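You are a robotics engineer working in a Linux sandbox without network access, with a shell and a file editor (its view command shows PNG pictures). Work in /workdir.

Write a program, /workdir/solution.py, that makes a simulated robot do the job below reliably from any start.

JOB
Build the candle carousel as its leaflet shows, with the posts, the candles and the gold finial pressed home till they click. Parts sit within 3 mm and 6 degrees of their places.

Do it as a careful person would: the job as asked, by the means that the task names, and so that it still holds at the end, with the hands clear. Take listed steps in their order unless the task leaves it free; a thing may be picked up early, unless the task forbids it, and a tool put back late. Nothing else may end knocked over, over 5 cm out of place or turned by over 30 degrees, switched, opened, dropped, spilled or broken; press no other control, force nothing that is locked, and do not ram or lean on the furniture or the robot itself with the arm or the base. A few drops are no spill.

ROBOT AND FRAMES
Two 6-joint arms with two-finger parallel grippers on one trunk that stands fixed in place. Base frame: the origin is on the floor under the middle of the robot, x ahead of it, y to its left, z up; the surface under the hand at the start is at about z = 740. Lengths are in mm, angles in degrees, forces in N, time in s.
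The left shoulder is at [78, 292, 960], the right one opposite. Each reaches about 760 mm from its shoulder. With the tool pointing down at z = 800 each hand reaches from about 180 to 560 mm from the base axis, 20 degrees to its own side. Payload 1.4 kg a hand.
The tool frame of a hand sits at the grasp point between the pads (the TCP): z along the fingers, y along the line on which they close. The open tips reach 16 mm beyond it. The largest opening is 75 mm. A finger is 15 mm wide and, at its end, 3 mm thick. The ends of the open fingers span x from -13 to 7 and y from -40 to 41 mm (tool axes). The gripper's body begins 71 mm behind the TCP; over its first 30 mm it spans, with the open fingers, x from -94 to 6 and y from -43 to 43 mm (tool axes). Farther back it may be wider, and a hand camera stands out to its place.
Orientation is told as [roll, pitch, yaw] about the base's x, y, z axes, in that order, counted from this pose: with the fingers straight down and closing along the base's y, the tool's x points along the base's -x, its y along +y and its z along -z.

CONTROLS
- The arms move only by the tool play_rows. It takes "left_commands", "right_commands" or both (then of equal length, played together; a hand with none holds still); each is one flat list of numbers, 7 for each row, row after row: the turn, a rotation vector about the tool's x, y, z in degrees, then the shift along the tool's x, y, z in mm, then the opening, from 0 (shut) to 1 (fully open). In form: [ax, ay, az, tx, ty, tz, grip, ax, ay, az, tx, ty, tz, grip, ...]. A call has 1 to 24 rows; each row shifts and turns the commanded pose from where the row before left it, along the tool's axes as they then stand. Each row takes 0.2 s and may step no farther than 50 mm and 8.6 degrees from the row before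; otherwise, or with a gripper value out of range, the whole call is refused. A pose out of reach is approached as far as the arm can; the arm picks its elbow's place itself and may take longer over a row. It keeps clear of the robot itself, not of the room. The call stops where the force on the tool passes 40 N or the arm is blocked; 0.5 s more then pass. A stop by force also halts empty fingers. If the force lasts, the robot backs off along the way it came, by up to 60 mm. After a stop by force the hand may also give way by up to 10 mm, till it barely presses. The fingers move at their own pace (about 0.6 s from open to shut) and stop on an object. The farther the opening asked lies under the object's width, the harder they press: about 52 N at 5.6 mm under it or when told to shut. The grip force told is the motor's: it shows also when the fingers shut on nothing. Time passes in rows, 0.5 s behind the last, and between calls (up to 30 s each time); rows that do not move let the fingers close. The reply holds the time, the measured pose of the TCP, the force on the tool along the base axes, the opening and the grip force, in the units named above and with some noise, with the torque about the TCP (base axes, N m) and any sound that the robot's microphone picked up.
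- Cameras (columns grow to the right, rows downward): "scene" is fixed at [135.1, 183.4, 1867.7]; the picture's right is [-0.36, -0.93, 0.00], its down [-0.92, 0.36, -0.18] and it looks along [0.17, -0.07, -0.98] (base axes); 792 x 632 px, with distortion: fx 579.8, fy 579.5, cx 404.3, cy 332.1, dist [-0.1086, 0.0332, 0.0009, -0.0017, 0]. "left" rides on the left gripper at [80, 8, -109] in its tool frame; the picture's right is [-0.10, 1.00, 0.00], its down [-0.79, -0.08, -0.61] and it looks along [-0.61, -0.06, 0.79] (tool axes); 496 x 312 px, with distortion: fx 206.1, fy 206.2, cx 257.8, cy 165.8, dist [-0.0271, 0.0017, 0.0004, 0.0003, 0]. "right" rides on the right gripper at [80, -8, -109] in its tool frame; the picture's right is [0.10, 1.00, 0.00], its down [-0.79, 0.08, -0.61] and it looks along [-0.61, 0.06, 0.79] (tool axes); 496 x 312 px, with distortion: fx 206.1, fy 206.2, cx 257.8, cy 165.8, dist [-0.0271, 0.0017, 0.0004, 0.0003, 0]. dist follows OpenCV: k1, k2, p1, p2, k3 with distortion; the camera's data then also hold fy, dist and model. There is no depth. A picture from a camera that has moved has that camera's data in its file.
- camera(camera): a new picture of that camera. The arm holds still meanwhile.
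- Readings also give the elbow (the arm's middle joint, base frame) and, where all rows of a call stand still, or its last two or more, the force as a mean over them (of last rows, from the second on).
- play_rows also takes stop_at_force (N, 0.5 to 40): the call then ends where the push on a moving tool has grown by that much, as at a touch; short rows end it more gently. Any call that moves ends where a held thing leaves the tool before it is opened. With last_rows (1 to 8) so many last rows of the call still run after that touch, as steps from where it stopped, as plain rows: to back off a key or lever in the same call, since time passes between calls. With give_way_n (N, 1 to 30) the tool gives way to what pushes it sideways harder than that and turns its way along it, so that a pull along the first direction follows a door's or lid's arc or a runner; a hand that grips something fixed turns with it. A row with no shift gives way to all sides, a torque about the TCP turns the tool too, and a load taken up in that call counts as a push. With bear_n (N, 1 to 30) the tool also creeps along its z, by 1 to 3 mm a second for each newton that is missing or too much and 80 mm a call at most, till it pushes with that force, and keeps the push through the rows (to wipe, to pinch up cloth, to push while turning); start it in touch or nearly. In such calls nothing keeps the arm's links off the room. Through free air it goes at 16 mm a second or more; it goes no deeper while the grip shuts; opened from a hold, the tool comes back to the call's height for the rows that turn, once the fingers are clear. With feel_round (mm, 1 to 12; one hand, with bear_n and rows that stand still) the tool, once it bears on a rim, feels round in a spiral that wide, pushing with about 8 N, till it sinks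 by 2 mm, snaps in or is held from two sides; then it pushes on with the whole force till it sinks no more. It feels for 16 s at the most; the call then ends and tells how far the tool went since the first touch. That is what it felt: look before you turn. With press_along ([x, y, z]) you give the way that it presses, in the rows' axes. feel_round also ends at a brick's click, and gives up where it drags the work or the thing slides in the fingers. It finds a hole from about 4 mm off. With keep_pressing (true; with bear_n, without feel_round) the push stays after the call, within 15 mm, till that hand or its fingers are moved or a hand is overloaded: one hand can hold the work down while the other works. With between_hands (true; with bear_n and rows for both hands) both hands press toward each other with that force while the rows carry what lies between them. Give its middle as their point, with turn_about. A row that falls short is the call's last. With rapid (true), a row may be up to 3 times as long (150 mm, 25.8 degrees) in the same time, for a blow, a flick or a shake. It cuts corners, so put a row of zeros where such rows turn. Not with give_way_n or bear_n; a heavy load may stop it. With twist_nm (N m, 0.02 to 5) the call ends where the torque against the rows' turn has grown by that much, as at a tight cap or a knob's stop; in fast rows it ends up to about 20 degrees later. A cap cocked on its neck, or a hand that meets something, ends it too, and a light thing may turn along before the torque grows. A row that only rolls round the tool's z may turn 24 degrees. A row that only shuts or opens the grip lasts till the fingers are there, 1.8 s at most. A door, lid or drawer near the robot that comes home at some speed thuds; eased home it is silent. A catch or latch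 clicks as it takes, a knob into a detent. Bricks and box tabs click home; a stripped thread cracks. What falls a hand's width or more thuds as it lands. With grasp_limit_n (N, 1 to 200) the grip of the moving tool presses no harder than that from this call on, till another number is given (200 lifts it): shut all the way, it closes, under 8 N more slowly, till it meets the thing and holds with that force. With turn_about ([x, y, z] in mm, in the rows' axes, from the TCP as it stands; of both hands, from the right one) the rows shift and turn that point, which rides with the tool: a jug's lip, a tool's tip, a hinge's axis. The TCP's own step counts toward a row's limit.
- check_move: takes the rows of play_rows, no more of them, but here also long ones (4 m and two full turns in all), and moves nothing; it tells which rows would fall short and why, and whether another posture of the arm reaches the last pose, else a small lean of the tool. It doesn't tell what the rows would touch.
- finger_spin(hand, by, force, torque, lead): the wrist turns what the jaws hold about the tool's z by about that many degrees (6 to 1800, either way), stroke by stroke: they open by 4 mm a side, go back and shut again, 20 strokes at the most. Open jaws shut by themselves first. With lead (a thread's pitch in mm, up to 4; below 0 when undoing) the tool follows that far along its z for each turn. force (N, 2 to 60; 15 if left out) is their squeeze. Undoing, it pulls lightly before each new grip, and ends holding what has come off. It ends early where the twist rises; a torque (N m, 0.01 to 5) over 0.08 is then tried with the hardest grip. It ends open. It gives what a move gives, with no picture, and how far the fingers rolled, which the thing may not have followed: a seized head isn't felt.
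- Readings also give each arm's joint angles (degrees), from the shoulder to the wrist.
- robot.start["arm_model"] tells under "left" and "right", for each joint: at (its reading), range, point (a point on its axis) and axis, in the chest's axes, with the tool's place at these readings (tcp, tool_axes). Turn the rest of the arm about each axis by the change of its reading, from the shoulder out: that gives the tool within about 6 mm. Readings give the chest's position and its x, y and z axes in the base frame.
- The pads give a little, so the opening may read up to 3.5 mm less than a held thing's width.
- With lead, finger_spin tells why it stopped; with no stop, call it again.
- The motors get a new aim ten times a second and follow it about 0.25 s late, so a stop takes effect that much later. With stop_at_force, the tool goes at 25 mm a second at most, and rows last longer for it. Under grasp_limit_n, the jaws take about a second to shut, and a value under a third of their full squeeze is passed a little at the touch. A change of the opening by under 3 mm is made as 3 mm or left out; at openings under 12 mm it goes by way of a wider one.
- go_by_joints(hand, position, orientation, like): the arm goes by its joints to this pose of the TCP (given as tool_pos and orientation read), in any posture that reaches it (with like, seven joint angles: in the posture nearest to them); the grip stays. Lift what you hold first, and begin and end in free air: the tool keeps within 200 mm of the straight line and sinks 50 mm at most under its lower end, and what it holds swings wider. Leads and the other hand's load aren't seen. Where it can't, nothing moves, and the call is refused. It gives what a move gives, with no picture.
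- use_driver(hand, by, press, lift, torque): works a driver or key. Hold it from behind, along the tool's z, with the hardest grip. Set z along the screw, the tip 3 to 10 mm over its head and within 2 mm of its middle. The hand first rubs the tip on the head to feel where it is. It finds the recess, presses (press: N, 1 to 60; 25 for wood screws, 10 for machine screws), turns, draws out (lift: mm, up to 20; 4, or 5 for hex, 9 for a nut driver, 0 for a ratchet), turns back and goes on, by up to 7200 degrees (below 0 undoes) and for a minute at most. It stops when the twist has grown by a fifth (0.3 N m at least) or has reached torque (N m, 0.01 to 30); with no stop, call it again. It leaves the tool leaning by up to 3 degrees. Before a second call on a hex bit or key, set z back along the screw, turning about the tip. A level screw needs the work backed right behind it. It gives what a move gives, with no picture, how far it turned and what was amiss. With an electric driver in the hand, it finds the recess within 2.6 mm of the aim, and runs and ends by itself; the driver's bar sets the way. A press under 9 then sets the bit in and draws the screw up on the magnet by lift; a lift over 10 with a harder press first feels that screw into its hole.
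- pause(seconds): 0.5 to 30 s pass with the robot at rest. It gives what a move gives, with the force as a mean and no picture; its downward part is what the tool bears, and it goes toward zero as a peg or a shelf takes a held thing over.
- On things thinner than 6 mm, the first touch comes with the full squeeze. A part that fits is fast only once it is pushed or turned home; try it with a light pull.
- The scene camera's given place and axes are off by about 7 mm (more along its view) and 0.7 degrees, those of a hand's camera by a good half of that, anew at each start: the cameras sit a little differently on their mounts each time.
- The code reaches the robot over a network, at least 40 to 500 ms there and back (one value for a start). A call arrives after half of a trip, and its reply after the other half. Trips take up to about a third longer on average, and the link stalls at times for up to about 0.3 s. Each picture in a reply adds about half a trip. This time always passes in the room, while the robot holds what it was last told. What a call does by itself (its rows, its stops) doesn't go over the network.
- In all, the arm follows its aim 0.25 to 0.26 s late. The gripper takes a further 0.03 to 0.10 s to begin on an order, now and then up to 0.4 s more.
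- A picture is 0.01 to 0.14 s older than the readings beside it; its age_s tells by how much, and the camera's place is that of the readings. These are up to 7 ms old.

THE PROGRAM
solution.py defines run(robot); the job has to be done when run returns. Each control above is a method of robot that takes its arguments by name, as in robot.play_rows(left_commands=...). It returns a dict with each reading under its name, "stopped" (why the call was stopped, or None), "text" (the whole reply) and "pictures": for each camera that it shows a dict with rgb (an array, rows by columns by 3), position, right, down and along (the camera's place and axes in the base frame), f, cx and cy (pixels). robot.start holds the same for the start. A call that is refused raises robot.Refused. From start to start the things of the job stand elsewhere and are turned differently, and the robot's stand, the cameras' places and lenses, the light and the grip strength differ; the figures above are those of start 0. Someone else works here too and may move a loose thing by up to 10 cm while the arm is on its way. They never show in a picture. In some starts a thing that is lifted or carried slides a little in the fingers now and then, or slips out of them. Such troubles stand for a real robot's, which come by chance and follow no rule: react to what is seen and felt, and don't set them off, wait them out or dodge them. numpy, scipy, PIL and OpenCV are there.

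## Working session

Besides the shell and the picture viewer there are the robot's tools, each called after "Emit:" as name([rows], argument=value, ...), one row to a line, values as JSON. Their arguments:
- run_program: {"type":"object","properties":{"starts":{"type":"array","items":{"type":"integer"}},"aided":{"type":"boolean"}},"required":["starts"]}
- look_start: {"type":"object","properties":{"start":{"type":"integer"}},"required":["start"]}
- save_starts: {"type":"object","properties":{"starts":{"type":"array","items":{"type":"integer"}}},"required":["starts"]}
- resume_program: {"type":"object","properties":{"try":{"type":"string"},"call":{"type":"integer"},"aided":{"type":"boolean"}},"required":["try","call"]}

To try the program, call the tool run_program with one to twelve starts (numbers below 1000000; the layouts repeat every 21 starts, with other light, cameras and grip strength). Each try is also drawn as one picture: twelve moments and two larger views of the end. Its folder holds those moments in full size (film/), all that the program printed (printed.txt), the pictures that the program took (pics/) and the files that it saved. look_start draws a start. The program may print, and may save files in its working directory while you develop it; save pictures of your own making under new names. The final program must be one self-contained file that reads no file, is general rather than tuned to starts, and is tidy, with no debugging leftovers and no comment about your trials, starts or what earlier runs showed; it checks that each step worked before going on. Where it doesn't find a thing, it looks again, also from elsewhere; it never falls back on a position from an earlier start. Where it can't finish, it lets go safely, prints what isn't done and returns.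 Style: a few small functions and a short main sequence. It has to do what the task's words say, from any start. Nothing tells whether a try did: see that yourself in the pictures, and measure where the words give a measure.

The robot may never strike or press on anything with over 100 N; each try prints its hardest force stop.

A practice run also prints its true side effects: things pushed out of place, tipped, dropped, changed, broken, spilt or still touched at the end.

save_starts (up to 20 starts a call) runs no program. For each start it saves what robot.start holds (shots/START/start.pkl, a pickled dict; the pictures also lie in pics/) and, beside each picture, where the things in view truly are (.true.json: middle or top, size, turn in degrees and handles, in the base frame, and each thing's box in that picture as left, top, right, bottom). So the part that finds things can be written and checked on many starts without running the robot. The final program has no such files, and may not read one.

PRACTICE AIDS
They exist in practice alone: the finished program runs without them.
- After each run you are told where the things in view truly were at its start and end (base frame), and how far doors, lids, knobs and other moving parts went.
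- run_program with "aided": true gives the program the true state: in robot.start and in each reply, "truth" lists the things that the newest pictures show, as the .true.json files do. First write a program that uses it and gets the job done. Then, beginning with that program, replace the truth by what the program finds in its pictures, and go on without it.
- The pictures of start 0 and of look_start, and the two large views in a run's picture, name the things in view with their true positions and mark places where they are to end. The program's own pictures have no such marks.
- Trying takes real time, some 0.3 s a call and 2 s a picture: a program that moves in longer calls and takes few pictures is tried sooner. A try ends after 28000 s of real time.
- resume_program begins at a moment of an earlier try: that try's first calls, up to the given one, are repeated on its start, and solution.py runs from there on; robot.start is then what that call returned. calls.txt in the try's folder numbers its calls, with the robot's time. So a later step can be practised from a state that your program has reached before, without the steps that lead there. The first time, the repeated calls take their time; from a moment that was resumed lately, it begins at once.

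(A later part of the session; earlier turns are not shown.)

```bash
cd /workdir && cat src/l_shop.py src/m_work.py x/mock.py x/aid.py x/r6.py mk.py
```

```text
# ---------------------------------------------------------------- looking round

class Trouble(Exception):
    """A step did not go as planned."""


def log(*words):
    print(*words, flush=True, file=open('log.txt', 'a'))


BIG = ["base", "block", "fan", "turntable", "bridge"]
THINGS = BIG + ["toadstool 1", "toadstool 2", "tree", "finial", "post 1", "post 2"] + [f"candle {k}" for k in range(1, 5)]
LOOKOUTS = [(440, 230), (480, -200), (400, 450), (330, 30), (560, 40), (330, -400), (570, 400), (570, -380), (260, 280)]
SAFE_HEIGHT = TABLE + 190


class Shop:
    """The robot at the table, with what it knows."""

    def __init__(self, robot):
        self.robot, self.world = robot, World(robot.start)
        self.arms = {side: Arm(robot, self.world, side) for side in SIDES}
        self.mounted, self.parked, self.hands_seen = [], set(), set()

    def travel(self, side, T, floor=TABLE, step=30.0):
        """Takes a hand and what it holds to pose T, round everything else."""
        world, arm = self.world, self.arms[side]
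        held = world.children(side)
        load = carry(world.relative(side, held[0]), world.shape(held[0]).skin[::3]) if held else ()
        room = Room(world, side, max(T[0, 3], arm.pose()[0, 3]) + 35, floor)
        way = room.route(arm.pose(), T, hand_shape(side, round(max(arm.opening, arm.width))), load)
        if not way:
            raise Trouble(f"the {side} hand has no free way")
        self.parked.discard(side)
        reply = arm.move(*way, step=step)
        log('   travel', side, len(way), 'err', gap(T, arm.pose())[:3], 't', reply['t'], heard(reply))
        if reply["stopped"] or np.linalg.norm(gap(T, arm.pose())[:3]) > 25:
            raise Trouble(f"the {side} hand did not arrive")

    def park(self, *sides):
        for side in sides:
            if side not in self.parked:
                bearing = (105 if side == "left" else -105) * DEG
                self.travel(side, pose(SHOULDERS[side] + rz(bearing) @ [290, 0, 75], facing(bearing, 15 * DEG)))
                self.parked.add(side)

    def use(self, side):
        """Clears the table for one arm."""
        self.park(*(other for other in SIDES if other != side))
        return self.arms[side]

    def view(self, point, distance, floor=TABLE):
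        """Points one hand's camera at a place from about this distance. Gives that hand's side."""
        options = []
        for side in SIDES:
            room, hand = Room(self.world, side, 0, floor), hand_shape(side, 75)
            bearing = np.arctan2(*(point - SHOULDERS[side])[1::-1])
            for tilt, aside, farther in product((0, 12, 25, 40), (0, -25, 25, -50, 50), (1, 1.2, 1.5)):
                R, ray = (facing(bearing + aside * DEG, angle * DEG) for angle in (tilt, tilt + 20))
                T = pose(point - farther * distance * ray[:, 2] - R @ self.world.stated_mount[side][:3, 3], R)
                cost = abs(tilt - 20) + abs(aside) / 2 + 100 * farther + np.linalg.norm(point - SHOULDERS[side]) / 5
                options.append((cost, room, hand, T))
        for _, room, hand, T in sorted(options, key=lambda option: option[0]):
            if room.reserve(T)[1] > 8 and room.clearance(T, hand) > 22:
                self.use(room.side).opening = 75
                self.travel(room.side, T, floor)
                return room.side
        raise Trouble("no hand can look there")

    def picture(self, side):
        """A picture from a hand's camera, or with side "scene" from the fixed one."""
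        if side == "scene":
            self.data = self.robot.camera(camera=side)["pictures"][side]
            return Picture(self.data, self.world.tints[side])
        picture, state = self.arms[side].picture(), (side, round(self.arms[side].width / 12))
        self.data = self.robot.last['pictures'][side]
        if state not in self.hands_seen:
            self.hands_seen.add(state)
            self.world.observe(picture, side + " camera", side)
        return picture

    def look(self, side, *names):
        """Brings the poses of some things up to date. Gives those that were where they should be."""
        picture, seen, out, W, cam = self.picture(side), [], [], self.world, side + ' camera'
        for name in names:
            e = W.relative(cam, name)
            found = self.world.observe(picture, side + " camera", name)
            if found is not None: out.append(f'{name} {found:.2f} d={np.linalg.norm(carry(e,W.shape(name).middle)-carry(W.relative(cam,name),W.shape(name).middle)):.1f}')
            if (found or 0) >= FOUND:
                seen.append(name)
        snap(W, side, self.data, 'look'); log('   look', len(LOG) - 1, ', '.join(out))
        return seen

    def survey(self, side):
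        """Checks everything that a camera shows, and looks for what is missing or has moved."""
        world, picture, camera, out = self.world, self.picture(side), side + " camera", []
        unseen = []
        for name in THINGS:
            if name in world.parent:
                found = world.observe(picture, camera, name)
                if found is not None: out.append(f'{name} {found:.2f}')
                if found is not None and found < FOUND and world.parent[name] is None:
                    unseen.append((name, found))
        for name, found in unseen:
            score = search(world, picture, camera, name)
            out.append(f'RE {name} {score:.2f}')
            if score < SURE and found < 0.2 and side != "scene" and not world.children(name):
                world.forget(name)
        for name in self.missing():
            out.append(f'NEW {name} {search(world, picture, camera, name):.2f}')
        snap(world, side, self.data, 'survey'); log('   survey', side, len(LOG) - 1, ', '.join(out))

    def missing(self):
        return [name for name in THINGS if name not in self.world.parent]

    def find_missing(self, first=()):
        """Looks from one place after the other until everything is found."""
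        for point in [*first, *LOOKOUTS]:
            if not self.missing():
                return
            try:
                self.survey(self.view(np.r_[point[:2], TABLE], 340, SAFE_HEIGHT))
            except Trouble as trouble:
                log(trouble)

    def take_stock(self):
        self.survey("scene")
        self.park(*SIDES)
        self.survey("scene")
        for point in LOOKOUTS[:2]:
            self.survey(self.view(np.r_[point, TABLE], 340, SAFE_HEIGHT))
        self.find_missing([self.world.pose("block")[:2, 3]] if "block" in self.world.parent else [])

    def inspect(self, name):
        """Looks closely at a thing that lies on its side, to be sure which way it points."""
        side = self.view(carry(self.world.pose(name), self.world.shape(name).middle), 200)
        self.world.forget(name)
        self.survey(side)
        if name not in self.world.parent:
            raise Trouble(f"the {name} is not where it was")


# ---------------------------------------------------------------- handling parts

class Builder(Shop):
    def neighbours(self, name):
        """The things that are fixed to the same foot as this one, the foot first."""
        foot = self.world.chain(name)[-1]
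        return [other for other in THINGS if other in self.world.parent and other != name
                and self.world.chain(other)[-1] == foot and kind(other) not in ("candle", "toadstool", "tree")]

    def reach_for(self, name, side, T):
        """Brings the open fingers round a part, to pose T as the part stands now."""
        world, arm = self.world, self.use(side)
        arm.opening, on_part = PARTS[kind(name)].width + GAPE, inv(world.pose(name)) @ T
        room, hand = Room(world, side, T[0, 3] + 35), hand_shape(side, arm.opening)
        stands = [T @ pose([0, 0, -back]) for back in (90, 70)] + [lifted(T, height) for height in (75, 55)]
        self.travel(side, max(stands, key=lambda X: min(room.clearance(X, hand), 15)))
        if name not in self.look(side, *self.neighbours(name), name):
            raise Trouble(f"the {name} is not where it was")
        self.travel(side, world.pose(name) @ on_part, step=15)
        self.look(side, *self.neighbours(name), name)
        for _ in range(3):
            off = gap(arm.pose(), world.pose(name) @ on_part)[:3] @ arm.pose()[:3, :3]
            log('   grasp err', off)
            if np.abs(off).max() < 2.2:
                break
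            arm.move(world.pose(name) @ on_part)
        if np.abs(off).max() > 6:
            raise Trouble(f"the fingers did not get round the {name}")

    def close_on(self, name, side):
        world, arm, part = self.world, self.arms[side], PARTS[kind(name)]
        r = arm.grip(0)
        log('   width', arm.width, r[side + '_grip_force'], heard(r))
        if not -4 < arm.width - part.width < 2.5:
            arm.grip(part.width + GAPE)
            raise Trouble(f"the fingers did not close on the {name}")
        L, flat = world.relative(side, name), np.array([1, 0, 1])
        R = swing(L[:3, 2], unit(L[:3, 2] * flat)) @ L[:3, :3]
        if name == "bridge":
            R = swing(R[:, 0], unit(R[:, 0] * flat)) @ R
        world.put(name, side, pose(carry(L, part.height * UP) * flat - part.height * R[:, 2], R), doubts(0))
        world.loosen(name, np.r_[0.8, 0.3, 0.8, np.array([0.5, 1.2, 0.5]) * DEG], part.height * R[:, 2])

    def check_hold(self, name, side, *others):
        """Makes sure that a part is still in the fingers, and finds how it sits there."""
        world, arm = self.world, self.arms[side]
        if arm.width < PARTS[kind(name)].width - 4.5:
            world.forget(name)
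            raise Trouble(f"the {name} slipped out of the fingers")
        seen = self.look(side, *others, name)
        if name not in seen:
            for _ in range(8):
                world.allow_slip(name)
            if name not in self.look(side, name):
                raise Trouble(f"the {name} sits badly in the fingers")
        return seen

    def take(self, name, grip):
        self.reach_for(name, grip.side, grip.pick)
        self.close_on(name, grip.side)
        arm = self.arms[grip.side]
        r = arm.move(lifted(arm.pose(), 35), step=10)
        self.check_hold(name, grip.side)
        log('   in hand', D(gap(self.world.anchor[name], self.world.relative(grip.side, name))), heard(r))

    def let_go(self, name, side, parent, local, deviations):
        """Opens the fingers on a part that now rests at a pose in its parent, and draws the hand back."""
        arm = self.arms[side]
        arm.follow([arm.motors + arm.slack])
        arm.grip(PARTS[kind(name)].width + GAPE)
        self.world.put(name, parent, local, deviations)
        room, hand, T = Room(self.world, side, arm.pose()[0, 3] + 35), self.world.hands[side], arm.pose()
        ways = [T @ pose([0, 0, -65]), lifted(T @ pose([0, 0, -35]), 35), lifted(T, 60), lifted(T, 35)]
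        arm.move(max(ways, key=lambda X: min(room.clearance(nudged(T, gap(T, X) * share), hand)
                                             for share in (0.3, 0.6, 1))), step=12)

    def carrying(self, name, side, S, height, T):
        """The tool's pose, turned as near to T as can be, that holds a part at a height over the seat S."""
        L = self.world.relative(side, name)
        R = T[:3, :3] @ L[:3, :3]
        R = swing(R[:, 2], S[:3, 2]) @ R
        if name == "bridge":
            R = swing(R[:, 0], S[:3, 0] * np.sign(S[:3, 0] @ R[:, 0])) @ R
        return pose(carry(S, height * UP), R) @ inv(L)

    def set_down(self, name, grip, P):
        """Puts the held part on the table at pose P."""
        side, arm = grip.side, self.arms[grip.side]
        self.travel(side, lifted(self.carrying(name, side, P, 0, grip.place), 25))
        self.check_hold(name, side)
        arm.follow(arm.line([lifted(self.carrying(name, side, P, 0, grip.place), -3)], 4))
        here = self.world.pose(name)
        rest = pose(np.r_[here[:2, 3], P[2, 3]], swing(here[:3, 2], P[:3, 2]) @ here[:3, :3])
        self.let_go(name, side, None, rest, doubts([4, 4, 0.4], 0.2 if P[2, 2] > 0.7 else 2, 5))
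        self.look(side, name)

    def over_seat(self, name, parent, seat):
        """Where a part's foot is from its seat."""
        return self.world.relative(parent, name)[:3, 3] - seat

    def thread(self, name, side, parent, seat, rim, T):
        """Lowers the held part past a rim that it meets at this height over its seat."""
        world, arm, shift = self.world, self.arms[side], np.zeros(3)

        def goal(height):
            return self.carrying(name, side, world.pose(parent) @ pose(seat + shift), height, T)

        def say(tag, r):
            L = world.relative(parent, name)
            log('   ', tag, 'off', self.over_seat(name, parent, seat) @ world.pose(parent)[:3, :3].T @ rz(arm.motors[0]), 'tilt', L[:2, 2] / DEG, 'yaw %.1f' % (np.arctan(L[1, 0] / L[0, 0]) / DEG) if name == 'bridge' else '', 'F', r[side + '_contact_force'], 't', r['t'], heard(r))

        for attempt in range(9):
            say('hover', arm.move(goal(rim + 7), step=6))
            self.check_hold(name, side, *self.neighbours(parent), parent)
            say('near', arm.follow(arm.line([goal(rim + 1.5)], 2)))
            say('enter', arm.follow(arm.line([goal(rim - 6)], 2)))
            if self.over_seat(name, parent, seat)[2] > rim - 3.5:
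                say('push', arm.follow(arm.line([goal(rim - 14)], 3)))
            if self.over_seat(name, parent, seat)[2] < rim - 3.5:
                return
            self.check_hold(name, side, *self.neighbours(parent), parent)
            miss = self.over_seat(name, parent, seat) * [1, 1, 0]
            say('MISS', arm.reply)
            shift = np.clip(0.5 * shift - 0.5 * miss, -2, 2) + min(attempt, 3) * 0.5 * rz(2.3 * attempt)[:, 0]
        raise Trouble(f"the {name} did not go into its seat")

    def press(self, name, side, parent, seat):
        """Pushes the held part straight down, harder and harder, till it clicks."""
        arm = self.arms[side]
        q, foot = arm.motors + arm.slack, self.world.relative(side, name)[:3, 3]
        for force in (5, 11, 17, 23, 29, 35):
            if arm.clicked:
                return
            r = arm.follow([q] * 2, [-0.7 * force * UP, -force * UP], foot, 2)
            log('    press', force, self.over_seat(name, parent, seat), r.get(side + '_mean force', r[side + '_contact_force']), r['t'], heard(r))
            if self.over_seat(name, parent, seat)[2] < -5 - 0.6 * force or arm.width < PARTS[kind(name)].width - 4.5:
                break

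    def insert(self, name, grip, parent, seat):
        world, side, arm, part = self.world, grip.side, self.arms[grip.side], PARTS[kind(name)]
        arm.clicked = False
        self.travel(side, self.carrying(name, side, world.pose(parent) @ pose(seat), part.travel + 22, grip.place))
        if "base" not in self.check_hold(name, side, *self.neighbours(parent), parent):
            log('BASE NOT SEEN')
        for rim in (part.travel, 16) if name == "bridge" else (part.travel,):
            self.thread(name, side, parent, seat, rim, grip.place)
        r = arm.follow(arm.line([self.carrying(name, side, world.pose(parent) @ pose(seat), -3, grip.place)], 4))
        log('    down', self.over_seat(name, parent, seat), r[side + '_contact_force'], heard(r))
        if part.clicks:
            self.press(name, side, parent, seat)
            arm.follow([arm.motors + arm.slack])
        R = world.relative(parent, name)[:3, :3]
        self.let_go(name, side, parent, pose(seat, swing(R[:, 2], UP) @ R), doubts([0.7, 0.7, 3], 1.5, 0.5 if name == 'bridge' else 6))
        seen = self.look(side, *self.neighbours(name), name)
        off = gap(world.anchor[name], world.relative(parent, name))
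        log('   seated', name, D(off), 'clicked', arm.clicked, name in seen)
        world.put(name, parent, nudged(world.anchor[name], np.r_[0, 0, 0, 0, 0, off[5]]), doubts(0.3, 0.4, 0.3 if name == 'bridge' else 4))
        self.mounted.append(name)
        if name == "turntable":
            log('pegs', find_pegs(world, self.picture(side), side + " camera"))
            self.look(side, "base", name)

    def spin_turntable(self, angle):
        """Turns the turntable by its shaft, by up to this angle."""
        world, strokes = self.world, []
        P, way = world.pose("turntable"), int(np.sign(angle))
        for side, lean in product(SIDES, (15, 30, 45)):
            room, hand, run = Room(world, side, P[0, 3] + 35), hand_shape(side, PARTS["turntable"].width + GAPE), []
            for T in tool_poses("turntable", P, lean)[::way]:
                score = comfort(room, T, 0)
                run = run + [(score, T)] if score > 0 and room.clearance(T, hand) > 6 else []
                part = run[-round(abs(angle) / (10 * DEG)) - 1:]
                if len(part) > 1:
                    strokes.append((10 * len(part) + min(score for score, _ in part), side, [T for _, T in part]))
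        if not strokes:
            raise Trouble("no hand can turn the turntable")
        _, side, poses = max(strokes, key=lambda stroke: stroke[0])
        log('  spin', angle / DEG, side, len(poses))
        arm = self.arms[side]
        self.reach_for("turntable", side, poses[0])
        arm.grip(0)
        L, start, P = world.relative(side, "turntable"), arm.pose(), world.pose("turntable")
        r = arm.move(*(P @ pose([0, 0, 0], rz(way * 10 * DEG * k)) @ inv(P) @ start for k in range(1, len(poses))))
        R = (inv(world.pose("base")) @ arm.pose() @ L)[:3, :3]
        log('   spun', (inv(world.pose("base")) @ arm.pose() @ L)[:3, 3], r[side + '_contact_force'], arm.width, heard(r))
        self.let_go("turntable", side, "base", pose(STEPS[0][2][0], swing(R[:, 2], UP) @ R), doubts(0.3, 0.5, 6))
        self.look(side, "base", "turntable", *world.children("turntable"), "turntable")

    def face_peg(self, name, seats):
        """Turns the turntable so that a free peg faces the arm that takes this figure."""
        P = self.world.pose("turntable")
        side = max(holds(self.world, name, self.world.pose(name), 25), default=[["left"]],
                   key=lambda way: way[1][0] - np.linalg.norm(SHOULDERS[way[0][0]] - P[:3, 3]) / 10)[0][0]
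        shoulder = carry(inv(P), SHOULDERS[side])
        self.spin_turntable(min((np.angle(complex(*shoulder[:2]) / complex(*seat[:2])) for seat in seats), key=abs))

    def bring_base_near(self):
        """Slides the base by its pin to where the hands can build on it."""
        world = self.world
        for _ in range(3):
            goal = None if buildable(world, world.pose("base")) else choose_base_pose(world)
            if goal is None:
                return
            P = world.pose("base")
            log('move base', D(gap(P, goal)))
            options = []
            for side, lean in product(SIDES, PARTS["base"].leans):
                room = Room(world, side)
                poses = [T for T in tool_poses("base", P, lean) if comfort(room, goal @ inv(P) @ T, 25) > 25]
                options.append((*best_pose(room, "base", poses, 25), side))
            score, T, side = max(options, key=lambda option: option[0])
            if score < 0:
                raise Trouble("no hand can reach the base")
            arm = self.arms[side]
            self.reach_for("base", side, T)
            arm.grip(0)
            L = world.relative(side, "base")
            path = arm.line([goal @ inv(L)], 8)
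            pull = 3.5 * UP + 1.0 * unit(gap(P, goal)[:3])
            r = arm.follow(path, [pull] * len(path))
            now = arm.pose() @ L
            log('   dragged', D(gap(goal, now)), r[side + '_contact_force'], arm.width)
            self.let_go("base", side, None, pose(np.r_[now[:2, 3], TABLE], swing(now[:3, 2], UP) @ now[:3, :3]), doubts([5, 5, 0.3], 0.1, 6))
            self.look(side, "base")

    def mount_one(self, names, parent, seats):
        """Takes the next step toward having one of these parts in one of these seats."""
        world = self.world
        self.survey("scene")
        self.find_missing()
        names = [name for name in names if name in world.parent]
        if not names or parent not in world.parent:
            raise Trouble("a part cannot be found")
        for name in names:
            if world.pose(name)[2, 2] < 0.7:
                self.inspect(name)
        seats = sorted((np.array(seat, float) for seat in seats if not world.occupied(parent, seat)),
                       key=lambda seat: -carry(world.pose(parent), seat)[0])
        on_pegs = parent == "turntable" and seats[0][0] != 0
        names, seats = (names[:1], seats) if on_pegs else (names, seats[:1])
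        options = [(grip, name, seat) for name in names for seat in seats
                   for grip in [choose_grip(world, name, world.pose(parent) @ pose(seat))] if grip]
        grip, name, seat = max(options, key=lambda option: option[0].score, default=(None, names[0], seats[0]))
        log(name, grip and '%.0f %s %d' % grip[:3], 't', max(a.reply['t'] for a in self.arms.values()))
        if on_pegs and (not grip or grip.score < GOOD_GRIP) and not self.spun > 2:
            self.spun += 1
            return self.face_peg(name, seats)
        if grip:
            self.spun = 0
            self.take(name, grip)
            return self.insert(name, grip, parent, seat)
        relay = choose_relay(world, name, world.pose(parent) @ pose(seat))
        if not relay:
            raise Trouble(f"no hand can take the {name} to its seat")
        log('relay', relay[0][:3], relay[1][:3, 3], relay[1][:3, 2])
        self.take(name, relay[0])
        self.set_down(name, *relay)

    spun = 0

    def recover(self):
        world = self.world
        for side, arm in self.arms.items():
            if world.children(side):
                raise RuntimeError('holding')
            if side not in self.parked:
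                self.survey(side)

    def build(self):
        self.take_stock()
        self.bring_base_near()
        for names, parent, seats in STEPS:
            troubles = 0
            while todo := [name for name in names if name not in self.mounted]:
                try:
                    self.mount_one(todo, parent, seats)
                except Trouble as trouble:
                    log('TROUBLE', trouble)
                    troubles += 1
                    if troubles > 3:
                        return
                    self.recover()
        self.park(*SIDES)
# kinematic dry run of the whole logic with an ideal arm and an oracle for vision
exec(open('/workdir/x/q2.py').read().split("if __name__")[0])
from scipy.spatial.transform import Rotation as Rot
class Mock:
    def __init__(s,st):
        s.start=st;s.T={x:tool_reading(st,x) for x in SIDES};s.o={x:75. for x in SIDES};s.t=0;s.last=None;s.shop=None
    def rep(s,text=''):
        r=dict(t=round(s.t,1),stopped=None,text=text)
        for x in SIDES:
            r[x+'_tool_pos']=s.T[x][:3,3]+SHOULDERS[x];r[x+'_orientation']=Rot.from_matrix(s.T[x][:3,:3]@DOWNWARD).as_euler('xyz')/DEG;r[x+'_opening']=s.o[x];r[x+'_contact_force']=0;r[x+'_grip_force']=0
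        return r
    def go_by_joints(s,**k): return s.rep()
    def play_rows(s,**k):
        for x in SIDES:
            for r in np.reshape(k.get(x+'_commands',[]),(-1,7)):
                s.T[x]=s.T[x]@pose(r[3:6],turn(r[:3]*DEG));s.t+=.2
                s.o[x]=r[6]*75 if r[6] else s.shop.wanted
        s.t+=.6;return s.rep()
LINES=[]
def log(*w): LINES.append(' '.join(map(str,w)))
FRICTION=FRICTION*1e-6;BACKLASH=BACKLASH*0
def find_pegs(*a): pass
class B(Builder):
    def look(s,side,*n): return list(n)
    def survey(s,side): pass
    def picture(s,side): pass
    def inspect(s,name): s.view(carry(s.world.pose(name),s.world.shape(name).middle),200)
    def reach_for(s,name,*a): s.wanted=PARTS[kind(name)].width-1;super().reach_for(name,*a)
    def press(s,*a): s.arms[a[1]].clicked=True
def dry(s):
    m=Mock(start(s));b=B(m);m.shop=b;W=world_of(s)
    if 'block' not in W.parent:
        W.put('block',None,pose([520,-140,740],rz(-1.5)),doubts(1))
        for n,p in zip(('post 1','post 2','candle 1','candle 2','candle 3','candle 4'),((0,30),(60,30),(-60,-30),(0,-30),(60,-30),(-60,30))): W.put(n,'block',pose([*p,5]),doubts(.5,.5))
    for n in W.things(): b.world.put(n,W.parent[n],W.anchor[n],doubts(.3))
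    for a in b.arms.values(): a.learn_lag=lambda:0
    LINES.clear();t0=time.time()
    try: b.build()
    except Exception as e:
        import traceback;LINES.append('TROUBLE '+traceback.format_exc()[-420:])
    print(s,'%.0fs cpu %.0fs sim'%(time.time()-t0,m.t),len(b.mounted),'|'.join(l.strip().split(' t ')[0].replace('toadstool','toad').replace('left','l').replace('right','r') for l in LINES if l.startswith(('TROUBLE','relay','move base','  spin','no ','the ')) or 'v' in sys.argv and not l.startswith('   ')),flush=True)
if __name__=='__main__':
    for s in sys.argv[1:]:
        if s!='v': dry(int(s))
import pickle, time, sys
np.set_printoptions(precision=2,suppress=True,linewidth=170)
NAMES={'carousel base':'base','carousel turntable':'turntable','wooden fir tree':'tree','wooden toadstool':'toadstool','green bridge':'bridge','carousel fan wheel':'fan','turned post':'post','red carousel candle':'candle','gold finial':'finial','drilled storage block':'block'}
LOG=[]
def put_truth(world,things,sd=.4):
    n={}
    for t in things:
        k=NAMES.get(t['name'])
        if not k: continue
        n[k]=n.get(k,0)+1;name=k+(f' {n[k]}' if k in('toadstool','post','candle') else '')
        if k=='finial':
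            R=rz(t['yaw']*DEG)@ry(-t['tilt']*DEG);T=pose(np.array(t['centre'])-17*R[:,2],R)
        else: T=pose(t['centre'][:2]+[745 if k in('post','candle') else 740],rz((t['yaw']+30*(k=='turntable'))*DEG))
        world.put(name,None,T,doubts([sd,sd,.3],.1,.4))
def dump(name='log.pkl'): pickle.dump(LOG,open(name,'wb'))
class Spy:
    def __init__(s,robot): s.r=robot;s.start=robot.start;s.last=None
    def __getattr__(s,k):
        f=getattr(s.r,k)
        def g(**kw):
            s.last=f(**kw);return s.last
        return g
def D(v): return v/doubts(1,1,1)
def view_pose(world,side,P,dist,yaw,tilt,elev):
    R=facing(yaw,tilt);ray=rz(yaw)@[np.cos(elev),0,-np.sin(elev)]
    return pose(P-dist*ray-R@world.relative(side,side+' camera')[:3,3],R)
def heard(r): return ' / '.join(l for l in r['text'].split('\n') if not l.startswith(('left_','right_','chest','t:','stops so far','left joints','right joints')))
def snap(W,side,data,tag,**k):
    cam=side+' camera'
    LOG.append(dict(tag=tag,side=side,pic=data,tints=list(W.tints[side]),cam=W.pose(cam),poses={n:W.pose(n) for n in W.things()+list(SIDES)},opening={s:W.hands[s].extent[:4,1].max()*-2 for s in SIDES},**k))
def run(robot):
    try: Builder(Spy(robot)).build()
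    except Exception:
        import traceback;traceback.print_exc(file=sys.stdout)
    finally: dump()
import sys,json,subprocess,glob
# mk.py runfile [start ...]: builds solution.py with the aids; TRUTH from the saved start of that layout
args=sys.argv[1:];extra=['x/aid.py']
if len(args)>1:
    th={}
    for s in (int(args[1])%21,int(args[1])%21+21):
        for f in glob.glob(f'shots/{s}/pics/000_*.true.json'):
            for t in json.load(open(f))['things']: th[(t['name'],tuple(t['centre']))]={k:t[k] for k in('name','centre','yaw','tilt')}
    open('x/_truth.py','w').write('TRUTH='+repr(list(th.values()))+'\n');extra.append('x/_truth.py');print(len(th),'things')
subprocess.run(['python3','build.py']+extra+[args[0]])
```

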